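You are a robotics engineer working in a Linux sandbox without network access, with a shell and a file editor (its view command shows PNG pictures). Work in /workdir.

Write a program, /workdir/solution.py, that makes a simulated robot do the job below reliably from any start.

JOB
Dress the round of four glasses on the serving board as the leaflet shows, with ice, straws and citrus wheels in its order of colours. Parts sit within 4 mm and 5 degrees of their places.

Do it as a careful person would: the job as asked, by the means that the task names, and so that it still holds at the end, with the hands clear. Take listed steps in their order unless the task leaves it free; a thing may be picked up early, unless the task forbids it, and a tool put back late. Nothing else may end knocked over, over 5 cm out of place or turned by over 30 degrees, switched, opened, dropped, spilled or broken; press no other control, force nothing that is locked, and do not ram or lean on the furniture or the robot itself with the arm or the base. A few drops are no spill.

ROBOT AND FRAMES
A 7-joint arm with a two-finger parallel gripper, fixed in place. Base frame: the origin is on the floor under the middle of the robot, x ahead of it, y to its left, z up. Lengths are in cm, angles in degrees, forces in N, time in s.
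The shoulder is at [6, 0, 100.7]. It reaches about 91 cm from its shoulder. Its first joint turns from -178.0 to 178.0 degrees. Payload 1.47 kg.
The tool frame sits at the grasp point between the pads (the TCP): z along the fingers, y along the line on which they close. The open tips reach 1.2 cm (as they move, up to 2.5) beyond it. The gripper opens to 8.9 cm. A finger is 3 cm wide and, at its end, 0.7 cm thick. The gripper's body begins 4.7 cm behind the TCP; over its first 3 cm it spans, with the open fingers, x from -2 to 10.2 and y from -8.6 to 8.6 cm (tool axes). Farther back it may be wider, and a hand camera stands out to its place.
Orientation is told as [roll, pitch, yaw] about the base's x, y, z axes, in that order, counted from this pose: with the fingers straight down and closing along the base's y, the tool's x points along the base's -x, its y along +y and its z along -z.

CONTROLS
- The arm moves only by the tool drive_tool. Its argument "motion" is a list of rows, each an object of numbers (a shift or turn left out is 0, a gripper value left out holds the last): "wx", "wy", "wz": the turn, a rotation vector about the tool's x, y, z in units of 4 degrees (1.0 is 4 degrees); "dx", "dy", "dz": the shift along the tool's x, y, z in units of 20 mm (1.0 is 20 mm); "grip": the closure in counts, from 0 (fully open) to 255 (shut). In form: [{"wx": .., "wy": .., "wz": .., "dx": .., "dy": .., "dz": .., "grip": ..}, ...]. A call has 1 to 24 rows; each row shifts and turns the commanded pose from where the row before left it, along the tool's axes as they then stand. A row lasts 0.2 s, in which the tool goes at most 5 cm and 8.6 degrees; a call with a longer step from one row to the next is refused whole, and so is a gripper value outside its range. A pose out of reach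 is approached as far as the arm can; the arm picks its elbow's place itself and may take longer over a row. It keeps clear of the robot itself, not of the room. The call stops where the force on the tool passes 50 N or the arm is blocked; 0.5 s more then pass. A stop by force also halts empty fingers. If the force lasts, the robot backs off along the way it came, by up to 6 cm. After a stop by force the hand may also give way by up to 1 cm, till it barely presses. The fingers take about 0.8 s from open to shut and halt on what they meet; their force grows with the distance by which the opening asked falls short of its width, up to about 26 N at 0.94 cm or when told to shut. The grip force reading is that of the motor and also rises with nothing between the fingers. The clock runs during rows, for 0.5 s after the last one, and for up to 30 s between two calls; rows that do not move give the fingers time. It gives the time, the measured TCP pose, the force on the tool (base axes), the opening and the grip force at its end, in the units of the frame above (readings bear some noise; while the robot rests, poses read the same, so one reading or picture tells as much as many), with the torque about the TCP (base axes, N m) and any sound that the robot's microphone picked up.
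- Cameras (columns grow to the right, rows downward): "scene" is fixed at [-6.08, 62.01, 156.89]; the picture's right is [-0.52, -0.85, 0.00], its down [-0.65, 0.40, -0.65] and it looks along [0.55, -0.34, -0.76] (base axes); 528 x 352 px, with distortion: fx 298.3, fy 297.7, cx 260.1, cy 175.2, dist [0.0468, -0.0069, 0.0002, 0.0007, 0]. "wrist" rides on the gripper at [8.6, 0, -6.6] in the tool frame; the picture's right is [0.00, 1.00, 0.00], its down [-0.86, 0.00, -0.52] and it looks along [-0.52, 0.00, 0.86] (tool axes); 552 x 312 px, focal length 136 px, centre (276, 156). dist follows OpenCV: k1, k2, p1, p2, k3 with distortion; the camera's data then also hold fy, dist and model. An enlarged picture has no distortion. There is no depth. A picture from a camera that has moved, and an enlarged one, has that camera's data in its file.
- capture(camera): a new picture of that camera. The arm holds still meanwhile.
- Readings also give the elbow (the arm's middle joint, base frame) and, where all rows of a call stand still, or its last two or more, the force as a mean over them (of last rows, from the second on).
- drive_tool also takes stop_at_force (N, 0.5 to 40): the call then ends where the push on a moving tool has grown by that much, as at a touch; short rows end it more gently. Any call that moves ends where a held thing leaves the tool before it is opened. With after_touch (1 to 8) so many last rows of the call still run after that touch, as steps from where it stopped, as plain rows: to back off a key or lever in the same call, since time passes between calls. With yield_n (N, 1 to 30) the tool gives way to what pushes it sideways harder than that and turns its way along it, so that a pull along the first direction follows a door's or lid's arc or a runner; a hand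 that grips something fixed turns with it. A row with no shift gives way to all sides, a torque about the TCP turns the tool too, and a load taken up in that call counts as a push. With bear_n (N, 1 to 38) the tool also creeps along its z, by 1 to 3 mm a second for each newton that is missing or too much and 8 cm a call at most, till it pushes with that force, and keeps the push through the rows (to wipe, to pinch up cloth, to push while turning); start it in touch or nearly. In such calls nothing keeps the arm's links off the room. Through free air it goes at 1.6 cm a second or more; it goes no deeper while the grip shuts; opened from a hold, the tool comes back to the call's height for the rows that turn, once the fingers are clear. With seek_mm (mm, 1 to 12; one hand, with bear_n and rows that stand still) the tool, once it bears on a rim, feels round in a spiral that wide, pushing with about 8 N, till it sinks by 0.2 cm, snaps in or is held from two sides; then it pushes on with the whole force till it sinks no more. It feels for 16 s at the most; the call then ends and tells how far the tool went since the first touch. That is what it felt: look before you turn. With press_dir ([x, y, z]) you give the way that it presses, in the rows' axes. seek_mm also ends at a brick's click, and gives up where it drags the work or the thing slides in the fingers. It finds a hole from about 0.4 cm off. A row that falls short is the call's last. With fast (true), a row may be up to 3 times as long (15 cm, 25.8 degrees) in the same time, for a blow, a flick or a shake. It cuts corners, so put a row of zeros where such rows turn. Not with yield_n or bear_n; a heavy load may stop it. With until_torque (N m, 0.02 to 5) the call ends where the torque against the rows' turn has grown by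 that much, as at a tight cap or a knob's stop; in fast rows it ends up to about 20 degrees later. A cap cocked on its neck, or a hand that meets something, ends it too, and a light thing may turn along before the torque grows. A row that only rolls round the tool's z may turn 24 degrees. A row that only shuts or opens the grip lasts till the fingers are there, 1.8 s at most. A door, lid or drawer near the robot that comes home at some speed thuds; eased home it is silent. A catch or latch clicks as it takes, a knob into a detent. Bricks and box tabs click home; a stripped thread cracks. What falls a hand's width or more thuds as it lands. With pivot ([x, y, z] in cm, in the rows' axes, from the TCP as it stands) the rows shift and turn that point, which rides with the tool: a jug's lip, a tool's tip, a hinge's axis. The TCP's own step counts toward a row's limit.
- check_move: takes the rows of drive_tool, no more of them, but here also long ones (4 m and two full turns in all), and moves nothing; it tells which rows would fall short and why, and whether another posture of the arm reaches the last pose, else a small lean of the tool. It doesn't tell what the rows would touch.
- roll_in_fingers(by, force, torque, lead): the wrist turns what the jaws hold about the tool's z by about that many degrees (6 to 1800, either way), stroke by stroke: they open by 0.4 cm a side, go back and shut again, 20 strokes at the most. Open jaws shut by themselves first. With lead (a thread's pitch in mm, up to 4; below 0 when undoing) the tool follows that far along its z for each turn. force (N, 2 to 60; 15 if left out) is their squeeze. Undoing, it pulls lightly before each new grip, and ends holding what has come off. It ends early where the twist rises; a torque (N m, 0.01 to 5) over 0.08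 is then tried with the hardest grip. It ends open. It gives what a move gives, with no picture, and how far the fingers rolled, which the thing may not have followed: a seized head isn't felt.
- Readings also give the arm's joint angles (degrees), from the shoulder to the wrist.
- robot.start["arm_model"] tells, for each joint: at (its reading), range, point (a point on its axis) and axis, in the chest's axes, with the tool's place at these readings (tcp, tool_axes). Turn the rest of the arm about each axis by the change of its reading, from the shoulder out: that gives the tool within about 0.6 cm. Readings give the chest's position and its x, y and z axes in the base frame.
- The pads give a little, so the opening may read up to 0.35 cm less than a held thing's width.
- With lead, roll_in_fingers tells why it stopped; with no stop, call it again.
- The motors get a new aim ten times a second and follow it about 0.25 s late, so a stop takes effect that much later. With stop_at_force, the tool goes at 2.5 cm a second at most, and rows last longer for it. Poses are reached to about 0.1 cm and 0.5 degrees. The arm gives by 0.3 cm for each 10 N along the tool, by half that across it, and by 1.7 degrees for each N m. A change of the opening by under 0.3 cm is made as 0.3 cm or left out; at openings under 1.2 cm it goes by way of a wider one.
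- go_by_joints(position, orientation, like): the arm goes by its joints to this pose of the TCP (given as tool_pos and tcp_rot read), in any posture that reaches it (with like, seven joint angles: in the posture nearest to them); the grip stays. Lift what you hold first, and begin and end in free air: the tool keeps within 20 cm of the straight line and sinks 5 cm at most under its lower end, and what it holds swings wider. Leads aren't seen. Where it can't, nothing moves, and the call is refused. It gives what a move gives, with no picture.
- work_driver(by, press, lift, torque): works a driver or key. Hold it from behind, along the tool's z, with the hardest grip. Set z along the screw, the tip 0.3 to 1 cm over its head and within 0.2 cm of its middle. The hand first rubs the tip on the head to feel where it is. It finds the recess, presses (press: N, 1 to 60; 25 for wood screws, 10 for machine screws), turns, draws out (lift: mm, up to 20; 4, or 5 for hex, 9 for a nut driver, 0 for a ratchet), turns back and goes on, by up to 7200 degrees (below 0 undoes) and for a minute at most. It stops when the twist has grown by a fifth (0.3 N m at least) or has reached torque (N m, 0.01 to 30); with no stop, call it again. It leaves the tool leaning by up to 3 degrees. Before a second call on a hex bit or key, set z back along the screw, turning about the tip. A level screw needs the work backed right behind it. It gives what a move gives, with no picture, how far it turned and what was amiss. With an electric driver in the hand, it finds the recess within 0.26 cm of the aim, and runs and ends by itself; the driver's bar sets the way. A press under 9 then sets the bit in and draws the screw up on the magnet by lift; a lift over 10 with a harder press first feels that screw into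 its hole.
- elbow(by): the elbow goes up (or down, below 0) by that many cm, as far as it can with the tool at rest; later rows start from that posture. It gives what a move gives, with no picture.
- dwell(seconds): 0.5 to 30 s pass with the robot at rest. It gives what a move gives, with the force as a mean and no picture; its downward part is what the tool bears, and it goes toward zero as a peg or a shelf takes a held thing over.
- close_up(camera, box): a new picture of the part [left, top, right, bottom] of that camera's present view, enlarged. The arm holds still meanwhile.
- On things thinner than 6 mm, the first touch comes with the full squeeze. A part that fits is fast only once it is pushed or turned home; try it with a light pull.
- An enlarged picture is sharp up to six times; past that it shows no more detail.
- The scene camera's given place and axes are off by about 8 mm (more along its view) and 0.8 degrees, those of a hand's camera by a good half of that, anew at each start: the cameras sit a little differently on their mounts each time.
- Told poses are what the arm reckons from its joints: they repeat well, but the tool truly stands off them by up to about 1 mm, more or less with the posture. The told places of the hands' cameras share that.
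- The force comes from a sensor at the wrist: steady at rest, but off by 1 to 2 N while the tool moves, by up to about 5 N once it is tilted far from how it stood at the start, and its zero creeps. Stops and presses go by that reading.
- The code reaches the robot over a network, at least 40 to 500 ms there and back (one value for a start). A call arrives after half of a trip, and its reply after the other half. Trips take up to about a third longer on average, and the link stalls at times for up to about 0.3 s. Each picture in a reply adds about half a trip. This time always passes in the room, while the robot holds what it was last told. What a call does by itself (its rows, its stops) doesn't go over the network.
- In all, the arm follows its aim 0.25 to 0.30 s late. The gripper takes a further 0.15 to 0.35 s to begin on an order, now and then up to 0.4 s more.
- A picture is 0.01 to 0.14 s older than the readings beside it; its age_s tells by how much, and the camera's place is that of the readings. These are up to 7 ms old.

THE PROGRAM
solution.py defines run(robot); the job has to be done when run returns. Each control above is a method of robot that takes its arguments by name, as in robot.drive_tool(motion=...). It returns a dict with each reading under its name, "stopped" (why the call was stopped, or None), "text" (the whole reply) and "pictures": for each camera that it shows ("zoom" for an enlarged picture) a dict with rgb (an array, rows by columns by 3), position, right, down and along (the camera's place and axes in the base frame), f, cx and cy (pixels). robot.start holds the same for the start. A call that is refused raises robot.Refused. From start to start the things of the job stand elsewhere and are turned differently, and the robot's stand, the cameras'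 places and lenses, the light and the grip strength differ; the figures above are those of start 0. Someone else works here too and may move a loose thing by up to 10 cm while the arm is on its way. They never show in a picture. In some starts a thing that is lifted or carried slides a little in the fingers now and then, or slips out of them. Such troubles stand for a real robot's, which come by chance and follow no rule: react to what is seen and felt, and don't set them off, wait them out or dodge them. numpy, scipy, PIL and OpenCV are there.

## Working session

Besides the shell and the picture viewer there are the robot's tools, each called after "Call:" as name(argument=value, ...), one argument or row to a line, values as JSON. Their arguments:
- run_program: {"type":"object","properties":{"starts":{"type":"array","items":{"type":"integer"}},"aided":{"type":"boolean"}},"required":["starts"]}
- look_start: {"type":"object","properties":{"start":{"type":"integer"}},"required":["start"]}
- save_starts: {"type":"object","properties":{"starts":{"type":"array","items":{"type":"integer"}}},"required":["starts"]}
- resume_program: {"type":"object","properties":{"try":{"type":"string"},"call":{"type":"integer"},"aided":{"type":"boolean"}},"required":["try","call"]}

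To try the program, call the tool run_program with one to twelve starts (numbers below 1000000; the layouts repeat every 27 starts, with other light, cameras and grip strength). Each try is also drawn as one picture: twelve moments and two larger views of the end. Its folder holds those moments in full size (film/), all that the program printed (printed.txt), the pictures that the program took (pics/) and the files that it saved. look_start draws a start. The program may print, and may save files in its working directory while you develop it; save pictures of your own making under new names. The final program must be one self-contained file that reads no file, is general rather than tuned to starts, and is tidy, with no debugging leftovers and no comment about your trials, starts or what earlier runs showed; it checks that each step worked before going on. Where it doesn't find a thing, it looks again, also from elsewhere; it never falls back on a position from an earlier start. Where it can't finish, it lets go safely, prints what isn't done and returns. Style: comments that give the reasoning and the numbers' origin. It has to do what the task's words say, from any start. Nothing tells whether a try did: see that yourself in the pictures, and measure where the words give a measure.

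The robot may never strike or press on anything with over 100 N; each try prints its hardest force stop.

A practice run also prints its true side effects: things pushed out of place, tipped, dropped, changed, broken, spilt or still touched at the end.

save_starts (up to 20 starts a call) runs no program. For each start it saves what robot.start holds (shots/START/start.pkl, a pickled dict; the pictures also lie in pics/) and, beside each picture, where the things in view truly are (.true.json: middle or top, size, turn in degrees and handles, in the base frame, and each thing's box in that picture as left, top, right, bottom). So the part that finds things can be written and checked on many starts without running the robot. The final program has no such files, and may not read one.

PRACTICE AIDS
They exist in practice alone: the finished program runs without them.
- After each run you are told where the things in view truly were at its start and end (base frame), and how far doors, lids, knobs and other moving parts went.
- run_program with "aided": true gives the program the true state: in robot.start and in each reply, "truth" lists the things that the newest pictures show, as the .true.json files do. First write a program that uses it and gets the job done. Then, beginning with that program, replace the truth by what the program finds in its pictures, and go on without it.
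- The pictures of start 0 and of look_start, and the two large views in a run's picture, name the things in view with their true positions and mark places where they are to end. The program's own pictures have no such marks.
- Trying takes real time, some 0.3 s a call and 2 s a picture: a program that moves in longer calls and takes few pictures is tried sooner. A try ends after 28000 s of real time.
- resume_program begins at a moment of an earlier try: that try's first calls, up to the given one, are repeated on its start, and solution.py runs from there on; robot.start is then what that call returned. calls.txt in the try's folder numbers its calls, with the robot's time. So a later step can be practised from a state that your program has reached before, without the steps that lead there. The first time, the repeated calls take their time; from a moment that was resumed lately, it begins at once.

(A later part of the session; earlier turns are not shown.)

Call:
run_program(
  starts=[5,8,3,12,7,6,32,35],
  aided=true,
)

```text
start 5: the program ran to its end; ended at 165 s after 121 calls; force stops 0; side effects: hb straw1 broken; hb straw3 broken; picture: runs/025_start5/film.png
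truly, at the start (base frame, cm): serving board middle [50.0, -12.5, 75.1], turned -90.0 degrees; collins glass middle [59.8, -4.5, 80.7], turned 102.0 degrees; long ice block middle [27.2, -22.8, 78.4], turned -149.0 degrees; cocktail straw middle [53.6, -45.1, 84.3], turned 82.0 degrees; lime wheel middle [58.5, -38.7, 78.4], turned -98.0 degrees; collins glass middle [33.0, 25.0, 81.3], turned -44.0 degrees; long ice block middle [42.1, -20.0, 78.4], turned 163.0 degrees; cocktail straw middle [41.7, -43.5, 84.3], turned 82.0 degrees; orange wheel middle [44.6, -36.8, 78.4], turned -98.0 degrees; collins glass middle [42.4, 25.9, 81.3], turned -53.0 degrees; long ice block middle [51.3, 11.5, 79.0], turned 20.0 degrees; cocktail straw middle [59.5, -45.9, 84.3], turned 82.0 degrees; collins glass middle [26.9, 14.6, 81.1], turned 42.0 degrees; long ice block middle [41.6, -1.2, 78.4], turned 6.0 degrees; cocktail straw middle [47.6, -44.3, 84.3], turned 82.0 degrees; lemon wheel middle [51.5, -37.8, 78.4], turned -98.0 degrees
truly, at the end (base frame, cm): serving board middle [50.0, -12.5, 75.1], turned -90.0 degrees; collins glass middle [59.8, -4.5, 80.7], turned 102.0 degrees; long ice block middle [27.2, -22.8, 78.4], turned -149.0 degrees; cocktail straw middle [53.6, -45.0, 84.3], turned 82.0 degrees; lime wheel middle [58.5, -38.7, 78.4], turned -98.0 degrees; collins glass middle [33.0, 25.0, 81.3], turned -44.0 degrees; long ice block middle [42.1, -20.0, 78.4], turned 163.0 degrees; cocktail straw middle [41.3, -43.7, 84.3], turned 82.0 degrees; orange wheel middle [44.6, -36.8, 78.4], turned -98.0 degrees; collins glass middle [42.4, 25.9, 81.3], turned -53.0 degrees; long ice block middle [51.3, 11.5, 79.0], turned 20.0 degrees; cocktail straw middle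 [59.5, -45.9, 84.3], turned 81.0 degrees; collins glass middle [26.9, 14.6, 81.1], turned 42.0 degrees; long ice block middle [41.6, -1.2, 78.4], turned 6.0 degrees; cocktail straw middle [47.7, -44.2, 84.3], turned 83.0 degrees; lemon wheel middle [51.5, -37.8, 78.4], turned -98.0 degrees
[237] 67/1 67/3 70/0 67/1 67/3 70/0 67/2 67/3 70/0 67/1 67/3 70/0
[232, 241] 67/4 67/5 67/5 67/4 48/20
[229, 238] 67/2 67/3 67/3 67/3 67/1 67/3 67/2 67/2 67/4 67/0 67/2 67/1
[241] 48/22

start 8: the program ran to its end; ended at 222 s after 182 calls; force stops 0; side effects: none; picture: runs/025_start8/film.png
truly, at the start (base frame, cm): serving board middle [53.7, -11.3, 75.1], turned -84.0 degrees; collins glass middle [39.2, 7.8, 81.1], turned -88.0 degrees; long ice block middle [44.0, -21.4, 78.4], turned 92.0 degrees; cocktail straw middle [41.5, -43.4, 84.3], turned 90.0 degrees; lime wheel middle [45.5, -36.4, 78.4], turned -90.0 degrees; collins glass middle [66.9, 22.6, 80.7], turned 131.0 degrees; long ice block middle [38.6, 24.6, 79.0], turned -57.0 degrees; cocktail straw middle [29.5, -43.3, 84.3], turned 90.0 degrees; orange wheel middle [31.5, -36.3, 78.4], turned -90.0 degrees; collins glass middle [28.4, 18.2, 81.0], turned -16.0 degrees; long ice block middle [30.2, 3.6, 75.4], turned -114.0 degrees; cocktail straw middle [47.5, -43.4, 84.3], turned 90.0 degrees; collins glass middle [56.5, 16.4, 81.3], turned 145.0 degrees; long ice block middle [48.8, -51.2, 78.4], turned -175.0 degrees; cocktail straw middle [35.5, -43.4, 84.3], turned 90.0 degrees; lemon wheel middle [38.5, -36.4, 78.4], turned -90.0 degrees
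truly, at the end (base frame, cm): serving board middle [53.7, -11.3, 75.1], turned -84.0 degrees; collins glass middle [39.2, 7.8, 81.1], turned -88.0 degrees; long ice block middle [44.0, -21.4, 78.4], turned 92.0 degrees; cocktail straw middle [41.5, -43.4, 84.3], turned 90.0 degrees; lime wheel middle [45.5, -36.4, 78.4], turned -90.0 degrees; collins glass middle [66.9, 22.6, 80.7], turned 131.0 degrees; cocktail straw middle [29.5, -43.4, 84.3], turned 84.0 degrees; orange wheel middle [31.5, -36.3, 78.4], turned -90.0 degrees; collins glass middle [28.4, 18.2, 81.0], turned -16.0 degrees; long ice block middle [30.2, 3.6, 75.4], turned -114.0 degrees; cocktail straw middle [47.5, -43.4, 84.3], turned 93.0 degrees; collins glass middle [56.5, 16.4, 81.3], turned 145.0 degrees; long ice block middle [48.8, -51.2, 78.4], turned -175.0 degrees; cocktail straw middle [35.6, -43.3, 84.3], turned 86.0 degrees; lemon wheel middle [38.5, -36.4, 78.4], turned -90.0 degrees; garnish stand middle [38.5, -39.4, 77.0], turned -90.0 degrees
[229, 238] 68/1 68/1 68/0 68/2 68/0 68/3 68/2 68/2 68/2 68/3 68/2 68/1
[232, 241] 68/4 68/2 65/4 65/4 65/3 65/2 65/3 65/3 65/2 65/4 65/5 65/4
[241] 68/4 68/3 68/4 68/4 68/4 68/4 68/4 68/4 68/3 68/4 68/3 68/4
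[237] 68/0 68/2 68/0 68/2 72/0 68/1 68/2 72/0 68/1 68/2 68/0 68/1

start 3: the program ran to its end; ended at 151 s after 102 calls; force stops 0; side effects: hb straw1 broken; hb straw3 broken; picture: runs/025_start3/film.png
truly, at the start (base frame, cm): serving board middle [41.0, 38.2, 75.1], turned -47.0 degrees; collins glass middle [24.3, 55.7, 81.3], turned 170.0 degrees; long ice block middle [32.2, 33.0, 78.4], turned 110.0 degrees; cocktail straw middle [70.3, 16.8, 84.3], turned 140.0 degrees; lime wheel middle [67.5, 24.3, 78.4], turned -40.0 degrees; collins glass middle [15.5, 63.8, 81.3], turned -63.0 degrees; long ice block middle [9.8, 40.4, 75.4], turned 43.0 degrees; cocktail straw middle [62.6, 7.6, 84.3], turned 140.0 degrees; orange wheel middle [58.5, 13.6, 78.4], turned -40.0 degrees; collins glass middle [8.4, 54.2, 81.3], turned -7.0 degrees; long ice block middle [51.2, 1.8, 78.4], turned -11.0 degrees; cocktail straw middle [74.2, 21.4, 84.3], turned 140.0 degrees; collins glass middle [28.3, 67.4, 81.3], turned 11.0 degrees; long ice block middle [47.8, 46.7, 78.4], turned -152.0 degrees; cocktail straw middle [66.5, 12.2, 84.3], turned 140.0 degrees; lemon wheel middle [63.0, 19.0, 78.4], turned -40.0 degrees
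truly, at the end (base frame, cm): serving board middle [41.0, 38.2, 75.1], turned -47.0 degrees; collins glass middle [24.3, 55.7, 81.3], turned 170.0 degrees; long ice block middle [32.2, 33.0, 78.4], turned 110.0 degrees; cocktail straw middle [70.3, 16.8, 84.3], turned 139.0 degrees; lime wheel middle [67.5, 24.3, 78.4], turned -40.0 degrees; collins glass middle [15.5, 63.8, 81.3], turned -63.0 degrees; long ice block middle [9.8, 40.4, 75.4], turned 43.0 degrees; cocktail straw middle [62.8, 7.2, 84.3], turned 140.0 degrees; orange wheel middle [58.5, 13.6, 78.4], turned -40.0 degrees; collins glass middle [8.4, 54.2, 81.3], turned -7.0 degrees; long ice block middle [51.2, 1.8, 78.4], turned -11.0 degrees; cocktail straw middle [74.2, 21.3, 84.3], turned 139.0 degrees; collins glass middle [28.3, 67.4, 81.3], turned 11.0 degrees; long ice block middle [47.8, 46.7, 78.4], turned -152.0 degrees; cocktail straw middle [66.5, 12.1, 84.3], turned 140.0 degrees; lemon wheel middle [63.0, 19.0, 78.4], turned -40.0 degrees
[241] 68/4 68/3 68/4 68/4 68/5 68/5 68/5 68/4 68/5 68/5 68/4 68/5
[229, 238] 68/3 68/1 52/21
[237] 68/2 68/4 72/0 68/2 68/3 72/0 68/2 68/2 72/0 68/2 68/3 72/0
[232, 241] 52/22

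start 12: the program ran to its end; ended at 155 s after 105 calls; force stops 0; side effects: hb straw0 broken; hb straw2 broken; picture: runs/025_start12/film.png
truly, at the start (base frame, cm): serving board middle [53.7, 1.3, 75.1], turned -100.0 degrees; collins glass middle [39.5, 25.9, 81.3], turned 9.0 degrees; long ice block middle [27.9, 5.5, 78.4], turned 139.0 degrees; cocktail straw middle [48.6, -31.0, 84.3], turned 98.0 degrees; lime wheel middle [51.6, -23.5, 78.4], turned -82.0 degrees; collins glass middle [33.9, 41.1, 81.3], turned -103.0 degrees; long ice block middle [37.6, -15.3, 78.4], turned -5.0 degrees; cocktail straw middle [36.7, -32.6, 84.3], turned 98.0 degrees; orange wheel middle [37.7, -25.4, 78.4], turned -82.0 degrees; collins glass middle [58.1, 40.0, 81.1], turned -123.0 degrees; long ice block middle [29.2, -3.8, 78.4], turned -1.0 degrees; cocktail straw middle [54.5, -30.2, 84.3], turned 98.0 degrees; collins glass middle [67.1, 32.9, 80.7], turned 116.0 degrees; long ice block middle [28.2, -35.6, 78.4], turned -97.0 degrees; cocktail straw middle [42.6, -31.8, 84.3], turned 98.0 degrees; lemon wheel middle [44.7, -24.5, 78.4], turned -82.0 degrees
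truly, at the end (base frame, cm): serving board middle [53.7, 1.3, 75.1], turned -100.0 degrees; collins glass middle [39.5, 25.9, 81.3], turned 9.0 degrees; long ice block middle [27.9, 5.5, 78.4], turned 139.0 degrees; cocktail straw middle [48.8, -30.7, 84.3], turned 98.0 degrees; lime wheel middle [51.6, -23.5, 78.4], turned -82.0 degrees; collins glass middle [33.9, 41.1, 81.3], turned -103.0 degrees; long ice block middle [37.6, -15.3, 78.4], turned -5.0 degrees; cocktail straw middle [36.7, -32.7, 84.3], turned 98.0 degrees; orange wheel middle [37.7, -25.4, 78.4], turned -82.0 degrees; collins glass middle [58.1, 40.0, 81.1], turned -123.0 degrees; long ice block middle [29.2, -3.8, 78.4], turned -1.0 degrees; cocktail straw middle [54.7, -29.8, 84.3], turned 98.0 degrees; collins glass middle [67.1, 32.9, 80.7], turned 116.0 degrees; long ice block middle [28.2, -35.6, 78.4], turned -97.0 degrees; cocktail straw middle [42.6, -31.8, 84.3], turned 98.0 degrees; lemon wheel middle [44.7, -24.5, 78.4], turned -82.0 degrees
[241] 48/22
[237] 68/1 68/0 68/1 71/0 68/1 71/0 68/0 71/0 68/0 65/2 68/0 65/2
[232, 241] 53/22
[229, 238] 68/1 68/1 68/1 68/0 68/0 65/3 65/4 65/2 68/2 68/2 65/4 65/3

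start 7: the program ran to its end; ended at 139 s after 106 calls; force stops 0; side effects: hb straw1 broken; hb straw3 broken; picture: runs/025_start7/film.png
truly, at the start (base frame, cm): serving board middle [44.4, 39.4, 75.1], turned -43.0 degrees; collins glass middle [4.9, 53.3, 81.1], turned -86.0 degrees; long ice block middle [53.5, 49.5, 78.4], turned 177.0 degrees; cocktail straw middle [72.7, 18.4, 84.3], turned 142.0 degrees; lime wheel middle [69.5, 25.9, 78.4], turned -38.0 degrees; collins glass middle [24.9, 62.6, 81.3], turned -156.0 degrees; long ice block middle [14.2, 48.2, 79.0], turned -165.0 degrees; cocktail straw middle [65.3, 8.9, 84.3], turned 142.0 degrees; orange wheel middle [61.0, 14.8, 78.4], turned -38.0 degrees; collins glass middle [35.4, 66.3, 81.1], turned -65.0 degrees; long ice block middle [37.5, 34.4, 78.4], turned -107.0 degrees; cocktail straw middle [76.3, 23.2, 84.3], turned 142.0 degrees; collins glass middle [21.4, 53.3, 81.3], turned 14.0 degrees; long ice block middle [54.4, 5.1, 78.4], turned -19.0 degrees; cocktail straw middle [69.0, 13.7, 84.3], turned 142.0 degrees; lemon wheel middle [65.3, 20.3, 78.4], turned -38.0 degrees
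truly, at the end (base frame, cm): serving board middle [44.4, 39.4, 75.1], turned -43.0 degrees; collins glass middle [4.9, 53.3, 81.1], turned -86.0 degrees; long ice block middle [53.5, 49.5, 78.4], turned 177.0 degrees; cocktail straw middle [72.6, 18.4, 84.3], turned 142.0 degrees; lime wheel middle [69.5, 25.9, 78.4], turned -38.0 degrees; collins glass middle [24.9, 62.6, 81.3], turned -156.0 degrees; long ice block middle [14.2, 48.2, 79.0], turned -165.0 degrees; cocktail straw middle [65.2, 9.3, 84.3], turned 143.0 degrees; orange wheel middle [61.0, 14.8, 78.4], turned -38.0 degrees; collins glass middle [35.4, 66.3, 81.1], turned -65.0 degrees; long ice block middle [37.5, 34.4, 78.4], turned -107.0 degrees; cocktail straw middle [76.3, 23.2, 84.3], turned 144.0 degrees; collins glass middle [21.4, 53.3, 81.3], turned 14.0 degrees; long ice block middle [54.4, 5.1, 78.4], turned -19.0 degrees; cocktail straw middle [68.9, 14.0, 84.3], turned 142.0 degrees; lemon wheel middle [65.3, 20.3, 78.4], turned -38.0 degrees
[237] 68/2 68/3 71/0 68/2 68/3 71/0 68/1 68/2 71/0 68/1 68/3 71/0
[232, 241] 68/4 53/21
[241] 68/6 68/5 68/5 68/5 68/4 68/4 68/5 68/4 68/5 68/5 68/5 68/5
[229, 238] 68/3 68/2 56/21

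start 6: the program ran to its end; ended at 145 s after 114 calls; force stops 0; side effects: hb straw0 broken; hb straw3 broken; picture: runs/025_start6/film.png
truly, at the start (base frame, cm): serving board middle [47.4, -8.3, 75.1], turned -86.0 degrees; collins glass middle [36.4, 30.9, 81.3], turned -59.0 degrees; long ice block middle [50.2, 15.9, 79.0], turned -44.0 degrees; cocktail straw middle [52.2, -42.9, 84.3], turned 82.0 degrees; lime wheel middle [57.2, -36.5, 78.4], turned -98.0 degrees; collins glass middle [46.5, 28.7, 81.3], turned -138.0 degrees; long ice block middle [59.0, -12.1, 78.4], turned 84.0 degrees; cocktail straw middle [40.3, -41.2, 84.3], turned 82.0 degrees; orange wheel middle [43.3, -34.5, 78.4], turned -98.0 degrees; collins glass middle [60.3, 6.5, 80.7], turned -167.0 degrees; long ice block middle [33.4, -34.2, 78.4], turned 15.0 degrees; cocktail straw middle [58.1, -43.7, 84.3], turned 82.0 degrees; collins glass middle [59.0, 17.3, 81.3], turned 168.0 degrees; long ice block middle [27.4, 15.3, 75.4], turned -109.0 degrees; cocktail straw middle [46.3, -42.0, 84.3], turned 82.0 degrees; lemon wheel middle [50.2, -35.5, 78.4], turned -98.0 degrees
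truly, at the end (base frame, cm): serving board middle [47.4, -8.3, 75.1], turned -86.0 degrees; collins glass middle [36.4, 30.9, 81.3], turned -59.0 degrees; long ice block middle [50.2, 15.9, 79.0], turned -44.0 degrees; cocktail straw middle [52.4, -42.7, 84.3], turned 82.0 degrees; lime wheel middle [57.2, -36.5, 78.4], turned -98.0 degrees; collins glass middle [46.5, 28.7, 81.3], turned -138.0 degrees; long ice block middle [59.0, -12.1, 78.4], turned 84.0 degrees; cocktail straw middle [40.3, -41.2, 84.3], turned 83.0 degrees; orange wheel middle [43.3, -34.5, 78.4], turned -98.0 degrees; collins glass middle [60.3, 6.5, 80.7], turned -167.0 degrees; long ice block middle [33.4, -34.2, 78.4], turned 15.0 degrees; cocktail straw middle [58.1, -43.8, 84.3], turned 82.0 degrees; collins glass middle [59.0, 17.3, 81.3], turned 168.0 degrees; long ice block middle [27.4, 15.3, 75.4], turned -109.0 degrees; cocktail straw middle [46.0, -42.3, 84.3], turned 81.0 degrees; lemon wheel middle [50.2, -35.5, 78.4], turned -98.0 degrees
[232, 241] 68/5 48/22
[241] 68/6 68/6 68/5 68/4 68/5 68/4 68/5 68/4 68/4 68/4 68/5 68/5
[237] 68/0 68/2 71/0 68/1 68/2 68/3 71/0 68/2 68/4 71/0 68/1 68/3
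[229, 238] 68/1 68/3 68/1 68/2 65/15

start 32: the program ran to its end; ended at 139 s after 118 calls; force stops 0; side effects: hb straw1 broken; hb straw2 broken; picture: runs/025_start32/film.png
truly, at the start (base frame, cm): serving board middle [50.0, -12.5, 75.1], turned -90.0 degrees; collins glass middle [59.8, -4.5, 80.7], turned 102.0 degrees; long ice block middle [27.2, -22.8, 78.4], turned -149.0 degrees; cocktail straw middle [53.6, -45.1, 84.3], turned 82.0 degrees; lime wheel middle [58.5, -38.7, 78.4], turned -98.0 degrees; collins glass middle [33.0, 25.0, 81.3], turned -44.0 degrees; long ice block middle [42.1, -20.0, 78.4], turned 163.0 degrees; cocktail straw middle [41.7, -43.5, 84.3], turned 82.0 degrees; orange wheel middle [44.6, -36.8, 78.4], turned -98.0 degrees; collins glass middle [42.4, 25.9, 81.3], turned -53.0 degrees; long ice block middle [51.3, 11.5, 79.0], turned 20.0 degrees; cocktail straw middle [59.5, -45.9, 84.3], turned 82.0 degrees; collins glass middle [26.9, 14.6, 81.1], turned 42.0 degrees; long ice block middle [41.6, -1.2, 78.4], turned 6.0 degrees; cocktail straw middle [47.6, -44.3, 84.3], turned 82.0 degrees; lemon wheel middle [51.5, -37.8, 78.4], turned -98.0 degrees
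truly, at the end (base frame, cm): serving board middle [50.0, -12.5, 75.1], turned -90.0 degrees; collins glass middle [59.8, -4.5, 80.7], turned 102.0 degrees; long ice block middle [27.2, -22.8, 78.4], turned -149.0 degrees; cocktail straw middle [53.6, -45.1, 84.3], turned 83.0 degrees; lime wheel middle [58.5, -38.7, 78.4], turned -98.0 degrees; collins glass middle [33.0, 25.0, 81.3], turned -44.0 degrees; long ice block middle [42.1, -20.0, 78.4], turned 163.0 degrees; cocktail straw middle [41.4, -43.7, 84.3], turned 82.0 degrees; orange wheel middle [44.6, -36.8, 78.4], turned -98.0 degrees; collins glass middle [42.4, 25.9, 81.3], turned -53.0 degrees; long ice block middle [51.3, 11.5, 79.0], turned 20.0 degrees; cocktail straw middle [59.5, -45.9, 84.3], turned 82.0 degrees; collins glass middle [26.9, 14.6, 81.1], turned 42.0 degrees; long ice block middle [41.6, -1.2, 78.4], turned 6.0 degrees; cocktail straw middle [47.6, -44.3, 84.3], turned 83.0 degrees; lemon wheel middle [51.5, -37.8, 78.4], turned -98.0 degrees
[237] 68/2 68/3 72/0 68/2 68/3 72/0 68/2 68/3 72/0 68/1 68/2 72/0
[232, 241] 68/4 53/23
[229, 238] 68/2 68/1 68/2 68/0 68/2 68/13
[241] 68/6 68/5 68/5 68/5 68/4 68/4 68/5 68/5 68/4 68/4 68/5 68/4

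start 35: the program ran to its end; ended at 143 s after 114 calls; force stops 0; side effects: hb straw0 broken; hb straw1 broken; picture: runs/025_start35/film.png
truly, at the start (base frame, cm): serving board middle [53.7, -11.4, 75.1], turned -84.0 degrees; collins glass middle [39.2, 7.8, 81.1], turned -88.0 degrees; long ice block middle [44.0, -21.4, 78.4], turned 92.0 degrees; cocktail straw middle [41.5, -43.4, 84.3], turned 90.0 degrees; lime wheel middle [45.5, -36.4, 78.4], turned -90.0 degrees; collins glass middle [66.9, 22.6, 80.7], turned 131.0 degrees; long ice block middle [38.6, 24.6, 79.0], turned -57.0 degrees; cocktail straw middle [29.5, -43.4, 84.3], turned 90.0 degrees; orange wheel middle [31.5, -36.4, 78.4], turned -90.0 degrees; collins glass middle [28.4, 18.2, 81.0], turned -16.0 degrees; long ice block middle [30.2, 3.6, 75.4], turned -114.0 degrees; cocktail straw middle [47.5, -43.4, 84.3], turned 90.0 degrees; collins glass middle [56.5, 16.3, 81.3], turned 145.0 degrees; long ice block middle [48.8, -51.2, 78.4], turned -175.0 degrees; cocktail straw middle [35.5, -43.4, 84.3], turned 90.0 degrees; lemon wheel middle [38.5, -36.4, 78.4], turned -90.0 degrees
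truly, at the end (base frame, cm): serving board middle [53.7, -11.4, 75.1], turned -84.0 degrees; collins glass middle [39.2, 7.8, 81.1], turned -88.0 degrees; long ice block middle [44.0, -21.4, 78.4], turned 92.0 degrees; cocktail straw middle [41.2, -43.6, 84.3], turned 91.0 degrees; lime wheel middle [45.5, -36.4, 78.4], turned -90.0 degrees; collins glass middle [66.9, 22.6, 80.7], turned 131.0 degrees; long ice block middle [38.6, 24.6, 79.0], turned -57.0 degrees; cocktail straw middle [29.1, -43.6, 84.3], turned 88.0 degrees; orange wheel middle [31.5, -36.4, 78.4], turned -90.0 degrees; cocktail straw middle [47.5, -43.4, 84.3], turned 93.0 degrees; collins glass middle [56.5, 16.3, 81.3], turned 145.0 degrees; long ice block middle [48.8, -51.2, 78.4], turned -175.0 degrees; cocktail straw middle [35.6, -43.3, 84.3], turned 85.0 degrees; lemon wheel middle [38.5, -36.4, 78.4], turned -90.0 degrees; garnish stand middle [38.5, -39.4, 77.0], turned -90.0 degrees; ice rack middle [34.5, -12.5, 75.5], turned -90.0 degrees
[229, 238] 64/17
[232, 241] 64/5 64/6 64/5 64/4 68/4 48/23
[241] 68/6 68/6 68/5 68/5 68/5 68/4 68/5 68/6 68/5 68/5 68/5 68/5
[237] 68/1 68/2 68/0 68/2 68/0 68/1 68/0 68/2 68/0 68/2 72/0 68/0
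```

```bash
cd /workdir
awk '/== straw 0/,0' runs/024_start7/log.txt | cut -c1-175 | head -80
```

```text
[312 p86 474s] == straw 0
[314 p87 476s] LIKE 8 2 0 114 5 40 -11 got 17 2 -9 114 6 40 -12
[316 p88 477s]    fit straw measure [88, 89] sup 0.98 0.98 mv 0.09 -0.11 -0.12 rot 0.7 0.8 0.0 err 0.05 -0.05 -0.24 tilt 0.0/0
[316 p88 477s]  choose green straw polar 15 69 94 -0 20 cost 0.00
[319 p89 481s]    fit straw pick [90] sup 1.00 mv -0.14 0.01 0.00 rot 0.1 -0.0 -0.0 err -0.08 -0.02 -0.24 tilt 0.1/0
[323 p89 489s]  picked w 0.68
[326 p89 495s]  carried polar 59 58 111 -11 20
[327 p90 495s]    fit straw regard [91] sup 0.95 mv -0.00 -0.04 -0.00 rot 0.1 0.0 0.0 err -0.02 -0.09 -0.25 tilt 0.2/0
[328 p91 495s]    fit glass find_rim [92] sup 0.89 mv -0.02 -0.01 -0.00 rot 0.0 0.0 0.0 err 0.04 -0.09 -0.04 tilt 0.0/0
[330 p91 498s]  lower rest 12.08 F 0.1 0.6 -0.5 T -0.06 -0.01 -0.03
[333 p91 503s]  carried polar 58 58 111 -11 20
[334 p92 503s]    fit straw regard [93] sup 0.98 mv -0.00 -0.01 -0.00 rot 0.1 0.1 0.0 err -0.05 -0.09 -0.26 tilt 0.1/0
[335 p93 503s]    fit glass find_rim [94] sup 0.89 mv 0.01 0.03 -0.00 rot 0.0 0.0 0.0 err 0.07 -0.08 -0.04 tilt 0.0/0
[339 p93 518s]  lower rest -0.19 F 0.2 0.0 0.3 T 0.00 0.00 0.00
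[345 p95 524s]    fit glass find_rim [95, 96] sup 0.93 0.95 mv 0.02 -0.02 0.03 rot -0.0 0.0 -0.0 err 0.00 -0.12 -0.02 tilt 0.0/0
[345 p95 524s]    fit straw straw_is_right [95, 96] sup 0.98 0.96 mv -2.54 -0.99 -0.18 rot 0.0 -8.4 43.2 err 0.05 -0.07 -0.10 tilt 8.2/8
[345 p95 524s]  WRONG straw 0 -2.54 -0.99 -0.18 yaw 43.5 tilt 8.2
[345 p95 524s]  choose green straw polar 61 58 95 -0 11 cost 0.00
[348 p96 527s]    fit straw pick [97] sup 0.86 mv -0.08 -0.04 0.00 rot -0.0 -0.0 -0.0 err -0.02 -0.09 -0.09 tilt 8.2/8
[352 p96 536s]  picked w 0.65
[353 p96 537s]  carried polar 58 58 111 -11 10
[354 p97 537s]    fit straw regard [98] sup 0.95 mv -0.00 -0.04 -0.00 rot -0.1 -0.3 -0.0 err 0.05 -0.00 -0.17 tilt 0.5/0
[355 p98 537s]    fit glass find_rim [99] sup 0.92 mv -0.04 0.02 -0.00 rot 0.0 0.0 0.0 err 0.05 -0.06 -0.02 tilt 0.0/0
[359 p98 552s]  lower rest -0.02 F 0.3 -0.3 0.2 T 0.03 0.05 0.00
[365 p100 559s]    fit glass find_rim [100, 101] sup 0.95 0.94 mv 0.06 -0.00 -0.01 rot 0.0 0.0 0.0 err 0.10 -0.09 -0.03 tilt 0.0/0
[365 p100 559s]    fit straw straw_is_right [100, 101] sup 0.92 0.96 mv 0.21 -0.86 -0.10 rot 2.0 0.6 -0.0 err 0.03 -0.08 -0.20 tilt 2.1/2
[365 p100 559s]  WRONG straw 0 0.21 -0.86 -0.10 yaw 0.0 tilt 2.1
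[365 p100 559s]  choose green straw polar 58 57 95 4 7 cost 0.00
[368 p101 563s]    fit straw pick [102] sup 0.89 mv -0.07 0.02 0.00 rot -0.0 0.0 -0.0 err -0.06 -0.08 -0.20 tilt 2.1/2
[372 p101 572s]  picked w 0.68
[374 p101 574s]  carried polar 58 58 111 -11 5
[375 p102 574s]    fit straw regard [103] sup 1.00 mv -0.00 -0.02 -0.00 rot 0.1 -0.2 -0.0 err -0.02 -0.01 -0.21 tilt 0.4/0
[376 p103 574s]    fit glass find_rim [104] sup 0.93 mv -0.06 -0.01 -0.00 rot -0.0 0.0 0.0 err 0.03 -0.07 -0.03 tilt 0.0/0
[380 p103 588s]  lower rest -0.11 F 0.6 -0.2 0.1 T 0.04 0.09 0.00
[386 p105 594s]    fit glass find_rim [105, 106] sup 0.92 0.92 mv 0.05 0.02 0.03 rot -0.0 0.0 -0.0 err 0.02 -0.12 -0.00 tilt 0.0/0
[386 p105 594s]    fit straw straw_is_right [105, 106] sup 0.98 0.98 mv 0.20 -1.06 -0.11 rot 3.0 0.5 -0.0 err 0.05 -0.05 -0.20 tilt 3.1/3
[386 p105 594s]  WRONG straw 0 0.20 -1.06 -0.11 yaw 0.0 tilt 3.1
[386 p105 594s]  choose green straw polar 58 57 95 4 18 cost 0.00
[387 p105 596s] LIKE 58 4 0 111 1 47 -5 got 51 5 7 110 0 47 -4
[389 p106 598s]    fit straw pick [107] sup 0.98 mv -0.05 0.00 0.00 rot 0.0 -0.0 0.0 err 0.01 -0.03 -0.21 tilt 3.1/3
[393 p106 607s]  picked w 0.68
[395 p106 609s]  carried polar 58 58 111 -12 15
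[396 p107 609s]    fit straw regard [108] sup 0.98 mv -0.00 -0.04 -0.00 rot -0.0 -0.1 0.0 err -0.01 -0.00 -0.27 tilt 0.2/0
[397 p108 609s]    fit glass find_rim [109] sup 0.90 mv -0.03 -0.02 -0.00 rot 0.0 0.0 -0.0 err 0.05 -0.09 -0.01 tilt 0.0/0
[401 p108 623s]  lower rest -0.11 F 0.3 0.6 0.2 T -0.09 0.02 -0.01
[407 p110 630s]    fit glass find_rim [110, 111] sup 0.95 0.95 mv 0.05 0.03 -0.00 rot -0.0 0.0 -0.0 err 0.08 -0.12 -0.01 tilt 0.0/0
[407 p110 630s]    fit straw straw_is_right [110, 111] sup 0.94 0.94 mv -0.10 0.06 -0.03 rot -0.2 -0.1 -0.0 err 0.07 -0.10 -0.14 tilt 0.2/0
[407 p110 630s]  RIGHT straw 0 -0.10 0.06 -0.03 yaw 0.0 tilt 0.2
[407 p110 630s] == straw 1
[411 p112 633s]    fit straw measure [112, 113] sup 1.00 1.00 mv -0.03 -0.02 -0.07 rot 0.5 -0.3 0.0 err 0.12 -0.04 -0.04 tilt 0.0/0
[411 p112 633s]  choose orange straw polar 8 60 94 7 15 cost 0.00
[414 p113 637s]    fit straw pick [114] sup 0.98 mv 0.02 0.01 -0.00 rot 0.1 -0.0 0.0 err 0.14 -0.03 -0.05 tilt 0.1/0
[418 p113 646s]  picked w 0.68
[421 p113 650s]  carried polar 50 57 111 -3 15
[422 p114 650s]    fit straw regard [115] sup 1.00 mv -0.00 -0.04 -0.00 rot 0.0 0.3 -0.0 err 0.01 -0.01 0.09 tilt 0.2/0
[423 p115 650s]    fit glass find_rim [116] sup 0.93 mv -0.04 -0.00 -0.00 rot 0.0 0.0 0.0 err 0.08 -0.06 -0.03 tilt 0.0/0
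[427 p115 663s]  lower rest 0.07 F 0.3 0.1 0.0 T 0.02 0.03 0.00
[433 p117 670s]    fit glass find_rim [117, 118] sup 0.95 0.95 mv 0.08 0.04 0.01 rot -0.0 0.0 -0.0 err 0.16 -0.10 -0.02 tilt 0.0/0
[433 p117 670s]    fit straw straw_is_right [117, 118] sup 0.97 0.95 mv -0.05 -0.16 0.12 rot 0.1 0.1 -0.0 err 0.06 -0.04 0.01 tilt 0.1/0
[433 p117 670s]  RIGHT straw 1 -0.05 -0.16 0.12 yaw 0.0 tilt 0.1
[433 p117 670s] == straw 2
[437 p119 674s]    fit straw measure [119, 120] sup 1.00 0.96 mv -0.03 -0.03 -0.10 rot -0.0 0.1 -0.0 err 0.10 -0.10 -0.10 tilt 0.2/0
[437 p119 674s]  choose blue straw polar 18 74 94 -3 25 cost 0.00
[440 p120 678s]    fit straw pick [121] sup 1.00 mv -0.03 0.07 0.00 rot 0.0 -0.0 -0.0 err 0.08 -0.03 -0.09 tilt 0.2/0
[444 p120 686s]  picked w 0.68
[447 p120 690s]  carried polar 41 57 111 6 25
[448 p121 690s]    fit straw regard [122] sup 1.00 mv -0.00 -0.04 -0.00 rot -0.1 0.2 0.0 err -0.00 -0.08 -0.11 tilt 0.3/0
[449 p122 690s]    fit glass find_rim [123] sup 0.84 mv -0.01 0.02 0.00 rot -0.0 0.0 -0.0 err 0.02 -0.11 -0.05 tilt 0.0/0
[453 p122 704s]  lower rest -0.01 F 0.6 0.7 -0.3 T -0.04 0.02 -0.02
[459 p124 710s]    fit glass find_rim [124, 125] sup 0.94 0.95 mv 0.02 0.04 0.02 rot -0.0 0.0 0.0 err 0.07 -0.09 -0.02 tilt 0.0/0
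[459 p124 710s]    fit straw straw_is_right [124, 125] sup 1.00 0.98 mv 0.31 -0.25 -0.02 rot 0.4 1.2 -0.0 err 0.07 -0.07 -0.13 tilt 1.3/1
[459 p124 710s]  RIGHT straw 2 0.31 -0.25 -0.02 yaw 0.0 tilt 1.3
[459 p124 710s] == straw 3
[463 p126 714s]    fit straw measure [126, 127] sup 1.00 1.00 mv -0.08 -0.06 -0.02 rot 0.2 -0.2 -0.0 err 0.03 -0.09 0.04 tilt 0.2/0
[463 p126 714s]  choose yellow straw polar 12 64 94 3 15 cost 0.00
[466 p127 718s]    fit straw pick [128] sup 1.00 mv 0.07 0.03 0.00 rot -0.0 -0.0 0.0 err 0.09 -0.07 0.04 tilt 0.2/0
[470 p127 726s]  picked w 0.68
[473 p127 730s]  carried polar 33 59 111 14 15
[474 p128 730s]    fit straw regard [129] sup 1.00 mv -0.00 -0.03 -0.00 rot 0.1 0.2 0.0 err 0.05 -0.06 -0.02 tilt 0.2/0
[475 p129 730s]    fit glass find_rim [130] sup 0.93 mv -0.03 0.00 0.00 rot -0.0 0.0 -0.0 err 0.06 -0.07 -0.04 tilt 0.0/0
```

```bash
cd /workdir && awk '/== straw 0/,0' runs/024_start12/log.txt | grep -v "measure\|pick \[" | cut -c1-175 | head -130
```

```text
[296 p84 488s] == straw 0
[300 p86 493s]  choose green straw polar -36 52 94 6 15 cost 0.00
[307 p87 506s]  picked w 0.68
[308 p87 508s] LIKE 17 0 0 95 -7 72 28 got -3 0 21 94 -7 72 29
[310 p87 511s]  carried polar 14 53 111 -24 15
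[311 p88 511s]    fit straw regard [89] sup 0.95 mv -0.00 -0.03 -0.00 rot 0.2 -0.1 0.0 err 0.00 -0.01 -0.11 tilt 0.6/1
[312 p89 511s]    fit glass find_rim [90] sup 0.92 mv -0.04 0.01 -0.00 rot 0.0 0.0 -0.0 err 0.03 -0.11 0.02 tilt 0.0/0
[316 p89 526s]  lower rest -0.04 F 0.1 -0.4 0.7 T 0.04 0.03 0.02
[322 p91 533s]    fit glass find_rim [91, 92] sup 0.93 0.92 mv 0.05 -0.01 -0.03 rot -0.0 0.0 -0.0 err -0.02 -0.13 -0.01 tilt 0.0/0
[322 p91 533s]    fit straw straw_is_right [91, 92] sup 0.92 0.90 mv -0.06 -0.23 -0.02 rot 0.3 -0.0 -0.0 err -0.02 -0.06 -0.12 tilt 0.3/0
[322 p91 533s]  RIGHT straw 0 -0.06 -0.23 -0.02 yaw -0.0 tilt 0.3
[322 p91 533s] == straw 1
[326 p93 542s]  choose orange straw polar -47 45 94 2 15 cost 0.00
[333 p94 554s]  picked w 0.65
[336 p94 561s]  carried polar 6 50 111 -16 15
[337 p95 561s]    fit straw regard [96] sup 0.98 mv -0.00 -0.01 -0.00 rot -0.0 0.2 -0.0 err 0.01 -0.05 0.00 tilt 0.5/0
[338 p96 561s]    fit glass find_rim [97] sup 0.92 mv -0.03 -0.04 -0.00 rot 0.0 -0.0 -0.0 err 0.06 -0.15 0.05 tilt 0.0/0
[342 p96 575s]  lower rest 0.12 F 0.0 -0.4 1.1 T 0.06 0.06 0.01
[348 p98 582s]    fit glass find_rim [98, 99] sup 0.92 0.95 mv 0.05 0.00 -0.07 rot -0.0 0.0 -0.0 err 0.00 -0.17 -0.02 tilt 0.0/0
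[348 p98 582s]    fit straw straw_is_right [98, 99] sup 0.88 0.84 mv -0.09 -0.01 0.09 rot -0.4 -0.1 -0.0 err -0.09 -0.07 -0.00 tilt 0.4/0
[348 p98 582s]  RIGHT straw 1 -0.09 -0.01 0.09 yaw 0.0 tilt 0.4
[348 p98 582s] == straw 2
[352 p100 587s]  choose blue straw polar -32 57 94 2 15 cost 0.00
[359 p101 600s]  picked w 0.68
[362 p101 604s]  carried polar -4 49 111 -6 15
[363 p102 604s]    fit straw regard [103] sup 1.00 mv -0.00 -0.01 -0.00 rot -0.0 -0.2 -0.0 err -0.05 -0.05 -0.08 tilt 0.1/0
[364 p103 604s]    fit glass find_rim [104] sup 0.92 mv -0.01 -0.04 -0.00 rot 0.0 -0.0 0.0 err 0.03 -0.14 0.05 tilt 0.0/0
[368 p103 619s]  lower rest -0.09 F 0.0 -0.6 0.7 T 0.09 0.07 0.02
[374 p105 626s]    fit glass find_rim [105, 106] sup 0.93 0.95 mv 0.02 0.01 -0.07 rot -0.0 0.0 -0.0 err -0.02 -0.13 -0.03 tilt 0.0/0
[374 p105 626s]    fit straw straw_is_right [105, 106] sup 0.98 1.00 mv 0.04 -0.09 0.01 rot -0.0 -0.1 0.0 err -0.08 -0.08 -0.09 tilt 0.1/0
[374 p105 626s]  RIGHT straw 2 0.04 -0.09 0.01 yaw 0.0 tilt 0.1
[374 p105 626s] == straw 3
[378 p107 631s]  choose yellow straw polar -41 48 94 -4 15 cost 0.00
[385 p108 644s]  picked w 0.65
[388 p108 648s]  carried polar -14 49 111 5 15
[389 p109 648s]    fit straw regard [110] sup 1.00 mv -0.00 -0.02 -0.00 rot -0.3 0.3 -0.0 err 0.03 -0.02 0.04 tilt 0.2/0
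[390 p110 648s]    fit glass find_rim [111] sup 0.90 mv -0.04 0.02 -0.00 rot 0.0 -0.0 -0.0 err -0.06 -0.10 0.03 tilt 0.0/0
[394 p110 662s]  lower rest 0.09 F -0.1 -0.8 1.1 T 0.13 0.04 0.03
[400 p112 670s]    fit glass find_rim [112, 113] sup 0.94 0.95 mv 0.05 -0.01 -0.06 rot -0.0 0.0 -0.0 err 0.04 -0.09 -0.02 tilt 0.0/0
[400 p112 670s]    fit straw straw_is_right [112, 113] sup 0.90 1.00 mv 0.03 -0.05 0.04 rot 0.3 0.1 -0.0 err 0.01 -0.03 -0.05 tilt 0.3/0
[400 p112 670s]  RIGHT straw 3 0.03 -0.05 0.04 yaw 0.0 tilt 0.3
[400 p112 670s] == wheel 0
[404 p114 674s]  choose green wheel polar -27 51 82 -55 10 cost 0.00
[405 p114 677s] LIKE -24 5 0 116 -11 54 64 got -31 5 8 116 -12 54 65
[412 p115 688s]  picked w 0.68
[413 p115 690s] LIKE 8 3 0 103 10 72 -75 got -10 3 18 103 9 72 -74
[415 p115 694s]  carried polar 12 51 100 68 10
[416 p116 694s]    fit wheel regard [117] sup 0.50 mv -0.00 -0.00 -0.13 rot 0.0 0.0 -0.0 err 0.06 -0.04 -0.01 tilt 0.1/0 yaw 0.3
[417 p117 694s]    fit glass find_rim [118] sup 0.93 mv -0.01 0.02 0.01 rot -0.0 0.0 -0.0 err -0.09 -0.07 -0.00 tilt 0.0/0
[420 p117 702s]  lower rest 0.04 F -0.4 0.2 -0.1 T 0.07 -0.03 -0.01
[426 p119 710s]    fit glass find_rim [119, 120] sup 0.85 0.87 mv 0.00 -0.04 0.03 rot -0.0 0.0 -0.0 err -0.03 -0.14 0.02 tilt 0.0/0
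[426 p119 710s]    fit wheel wheel_is_right [119, 120] sup 0.80 0.67 mv -0.06 0.14 0.05 rot 2.2 -0.2 -0.7 err 0.00 -0.10 -0.05 tilt 2.2/0 yaw -1.4
[426 p119 710s]  RIGHT wheel 0 -0.06 0.14 0.05 yaw -0.7 tilt 2.2
[426 p119 710s] == wheel 1
[430 p121 715s]  choose orange wheel polar -39 41 82 -43 -15 cost 0.00
[438 p122 727s]  picked w 0.68
[439 p122 729s] LIKE -4 -1 0 107 16 73 91 got -21 -1 17 107 16 73 91
[441 p122 732s]  carried polar 3 48 101 -103 -15
[442 p123 732s]    fit wheel regard [124] sup 0.61 mv -0.00 -0.01 -0.16 rot -0.0 -0.0 0.0 err 0.10 -0.02 -0.16 tilt 0.2/1 yaw 0.1
[443 p124 732s]    fit glass find_rim [125] sup 0.83 mv -0.05 0.13 0.01 rot 0.0 0.0 -0.0 err 0.02 0.03 -0.01 tilt 0.0/0
[446 p124 739s]  lower rest 0.01 F -0.1 -0.5 0.1 T 0.07 0.01 0.00
[452 p126 747s]    fit glass find_rim [126, 127] sup 0.87 0.87 mv 0.07 -0.14 -0.02 rot -0.0 0.0 -0.0 err 0.01 -0.19 -0.03 tilt 0.0/0
[452 p126 747s]    fit wheel wheel_is_right [126, 127] sup 0.95 1.00 mv -0.14 0.01 0.06 rot 0.6 -0.0 0.6 err -0.06 -0.09 -0.03 tilt 0.6/0 yaw -0.1
[452 p126 747s]  RIGHT wheel 1 -0.14 0.01 0.06 yaw 0.6 tilt 0.6
[452 p126 747s] == wheel 3
[456 p128 751s]  choose yellow wheel polar -32 46 82 -50 10 cost 0.08
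[464 p129 764s]  picked w 0.68
[466 p129 770s]  carried polar -17 48 100 98 10
[467 p130 770s]    fit wheel regard [131] sup 0.78 mv -0.00 -0.04 0.10 rot -0.0 -0.0 -0.0 err 0.08 -0.03 0.09 tilt 0.1/0 yaw 0.4
[468 p131 770s]    fit glass find_rim [132] sup 0.88 mv 0.01 -0.00 -0.00 rot 0.0 0.0 0.0 err -0.10 -0.00 -0.02 tilt 0.0/0
[471 p131 777s]  lower rest -0.02 F 0.1 0.5 -0.5 T 0.05 0.03 0.00
[477 p133 786s]    fit glass find_rim [133, 134] sup 0.87 0.87 mv -0.01 -0.03 0.02 rot -0.0 0.0 -0.0 err -0.03 -0.13 -0.00 tilt 0.0/0
[477 p133 786s]    fit wheel wheel_is_right [133, 134] sup 0.95 1.00 mv -0.11 -0.01 0.11 rot -0.4 0.0 0.9 err -0.06 -0.10 0.02 tilt 0.4/0 yaw 0.2
[477 p133 786s]  RIGHT wheel 3 -0.11 -0.01 0.11 yaw 0.9 tilt 0.4
[481 p135 790s]    fit glass find_rim [135, 136] sup 0.85 0.87 mv 0.01 -0.01 -0.01 rot -0.0 0.0 -0.0 err -0.03 -0.16 0.01 tilt 0.0/0
[481 p135 790s]    fit straw straw_is_right [135, 136] sup 0.88 0.84 mv 2.35 -0.51 -0.21 rot 7.2 6.2 99.3 err -0.07 -0.13 -0.11 tilt 8.3/8
[481 p135 790s]  WRONG straw 0 2.35 -0.51 -0.21 yaw 9.4 tilt 8.3
[481 p135 790s]    fit wheel wheel_is_right [135, 136] sup 0.80 0.64 mv -0.07 0.12 0.06 rot 2.0 -0.0 -0.5 err -0.00 -0.11 -0.04 tilt 2.0/0 yaw -1.1
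[481 p135 790s]  RIGHT wheel 0 -0.07 0.12 0.06 yaw -0.6 tilt 2.0
[485 p137 794s]    fit glass find_rim [137, 138] sup 0.86 0.85 mv -0.00 0.04 0.00 rot -0.0 0.0 0.0 err 0.12 -0.10 -0.02 tilt 0.0/0
[485 p137 794s]    fit straw straw_is_right [137, 138] sup 0.88 0.90 mv -0.10 0.01 0.02 rot -0.4 -0.1 0.0 err -0.00 -0.06 -0.07 tilt 0.4/0
[485 p137 794s]  RIGHT straw 1 -0.10 0.01 0.02 yaw 0.0 tilt 0.4
[485 p137 794s]    fit wheel wheel_is_right [137, 138] sup 0.97 0.90 mv -0.14 0.01 0.07 rot 0.3 0.0 0.5 err 0.00 -0.08 -0.03 tilt 0.3/0 yaw -0.2
[485 p137 794s]  RIGHT wheel 1 -0.14 0.01 0.07 yaw 0.4 tilt 0.3
[489 p139 799s]    fit glass find_rim [139, 140] sup 0.93 0.93 mv 0.02 -0.00 0.01 rot -0.0 0.0 -0.0 err 0.09 -0.11 -0.02 tilt 0.0/0
[489 p139 799s]    fit straw straw_is_right [139, 140] sup 0.98 0.98 mv 0.04 -0.09 0.01 rot -0.0 -0.1 -0.0 err 0.01 -0.11 -0.08 tilt 0.1/0
[489 p139 799s]  RIGHT straw 2 0.04 -0.09 0.01 yaw 0.0 tilt 0.1
[493 p141 803s]    fit glass find_rim [141, 142] sup 0.87 0.87 mv -0.01 0.03 0.00 rot -0.0 0.0 -0.0 err 0.03 -0.11 0.00 tilt 0.0/0
[493 p141 803s]    fit straw straw_is_right [141, 142] sup 0.92 0.98 mv -0.41 -0.03 0.05 rot -0.1 -1.2 0.0 err -0.01 -0.03 -0.05 tilt 1.2/1
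[493 p141 803s]  RIGHT straw 3 -0.41 -0.03 0.05 yaw 0.0 tilt 1.2
[493 p141 803s]    fit wheel wheel_is_right [141, 142] sup 1.00 0.95 mv -0.11 -0.01 0.14 rot -0.3 0.0 1.0 err -0.01 -0.10 0.05 tilt 0.3/0 yaw 0.3
[493 p141 803s]  RIGHT wheel 3 -0.11 -0.01 0.14 yaw 1.0 tilt 0.3
[493 p141 803s] == straw 0
[497 p143 809s]    fit glass find_rim [143, 144] sup 0.84 0.85 mv -0.00 0.01 0.01 rot -0.0 0.0 -0.0 err -0.03 -0.15 0.02 tilt 0.0/0
[497 p143 809s]    fit straw straw_is_right [143, 144] sup 0.93 0.84 mv 2.34 -0.52 -0.19 rot 7.2 6.1 99.3 err -0.07 -0.12 -0.08 tilt 8.3/8
[497 p143 809s]  WRONG straw 0 2.34 -0.52 -0.19 yaw 9.4 tilt 8.3
[497 p143 809s]  choose green straw polar 12 52 95 2 13 cost 0.00
[504 p144 825s]  picked w 0.41
[506 p144 828s]  carried polar 15 53 111 -24 10
[507 p145 828s]    fit straw regard [146] sup 0.32 mv -0.00 0.01 -0.00 rot 0.0 1.0 -0.0 err -0.21 -0.03 -0.79 tilt 1.0/0
[508 p146 828s]    fit glass find_rim [147] sup 0.87 mv -0.06 -0.00 0.00 rot 0.0 0.0 -0.0 err 0.03 -0.14 0.02 tilt 0.0/0
[510 p146 832s]  lower rest 11.58 F -0.1 -0.2 0.4 T 0.02 0.01 0.00
[513 p146 838s]  carried polar 15 53 112 -24 11
[514 p147 838s]    fit straw regard [148] sup 0.46 mv -0.00 0.03 -0.00 rot 0.2 -0.6 0.0 err -0.04 0.07 -0.79 tilt 0.8/1
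[515 p148 838s]    fit glass find_rim [149] sup 0.88 mv -0.01 -0.02 0.00 rot 0.0 0.0 -0.0 err 0.03 -0.16 0.02 tilt 0.0/0
[517 p148 843s]  lower rest 11.57 F -0.1 -0.3 0.3 T 0.07 0.02 0.01
[520 p148 849s]  carried polar 14 53 112 -24 10
[521 p149 849s]    fit straw regard [150] sup 0.24 mv -0.00 -0.00 -0.00 rot -0.4 0.3 0.0 err -0.09 -0.04 -0.79 tilt 0.5/1
[521 p149 849s] TROUBLE in regard the green straw can't be made out in the fingers
[523 p149 854s]  carried polar 14 53 112 -24 10
[524 p150 854s]    fit straw regard [151] sup 0.29 mv -0.00 -0.02 -0.00 rot -0.7 0.1 -0.0 err -0.05 -0.17 -0.78 tilt 0.8/1
[524 p150 854s] TROUBLE in regard the green straw can't be made out in the fingers
[526 p150 859s]  carried polar 14 53 112 -24 10
[527 p151 859s]    fit straw regard [152] sup 0.49 mv -0.00 0.02 -0.00 rot -0.1 0.1 0.0 err -0.07 0.01 -0.81 tilt 0.1/1
[528 p152 859s]    fit glass find_rim [153] sup 0.87 mv 0.01 -0.02 0.00 rot 0.0 0.0 -0.0 err 0.04 -0.18 0.02 tilt 0.0/0
[530 p152 863s]  lower rest 11.57 F 0.0 0.0 0.8 T 0.01 0.05 -0.01
[533 p152 869s]  carried polar 14 53 112 -24 10
[534 p153 869s]    fit straw regard [154] sup 0.20 mv -0.00 0.01 -0.00 rot -0.3 0.3 0.0 err -0.09 -0.05 -0.85 tilt 0.5/1
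[534 p153 869s] TROUBLE in regard the green straw can't be made out in the fingers
[536 p153 874s]  carried polar 14 53 112 -24 10
[537 p154 874s]    fit straw regard [155] sup 0.49 mv -0.00 0.02 -0.00 rot -0.1 0.3 -0.0 err -0.13 -0.00 -0.77 tilt 0.4/1
[538 p155 874s]    fit glass find_rim [156] sup 0.86 mv -0.00 0.00 0.00 rot 0.0 0.0 -0.0 err 0.03 -0.18 0.03 tilt 0.0/0
[540 p155 878s]  lower rest 11.59 F -0.3 0.0 0.7 T 0.00 0.02 0.00
[543 p155 884s]  carried polar 14 53 112 -24 11
[544 p156 884s]    fit straw regard [157] sup 0.46 mv -0.00 0.02 -0.00 rot -0.2 0.3 -0.0 err -0.19 -0.03 -0.78 tilt 0.3/1
[545 p157 884s]    fit glass find_rim [158] sup 0.85 mv 0.00 0.01 0.00 rot 0.0 0.0 -0.0 err 0.04 -0.17 0.03 tilt 0.0/0
[547 p157 888s]  lower rest 11.58 F 0.2 -0.2 0.9 T 0.03 0.06 0.01
[550 p157 894s]  carried polar 14 53 112 -24 11
[551 p158 894s]    fit straw regard [159] sup 0.49 mv -0.00 0.01 -0.00 rot 0.1 -0.4 -0.0 err -0.18 0.08 -0.82 tilt 0.5/2
[552 p159 894s]    fit glass find_rim [160] sup 0.86 mv -0.02 0.02 0.00 rot 0.0 0.0 -0.0 err 0.01 -0.16 0.03 tilt 0.0/0
```

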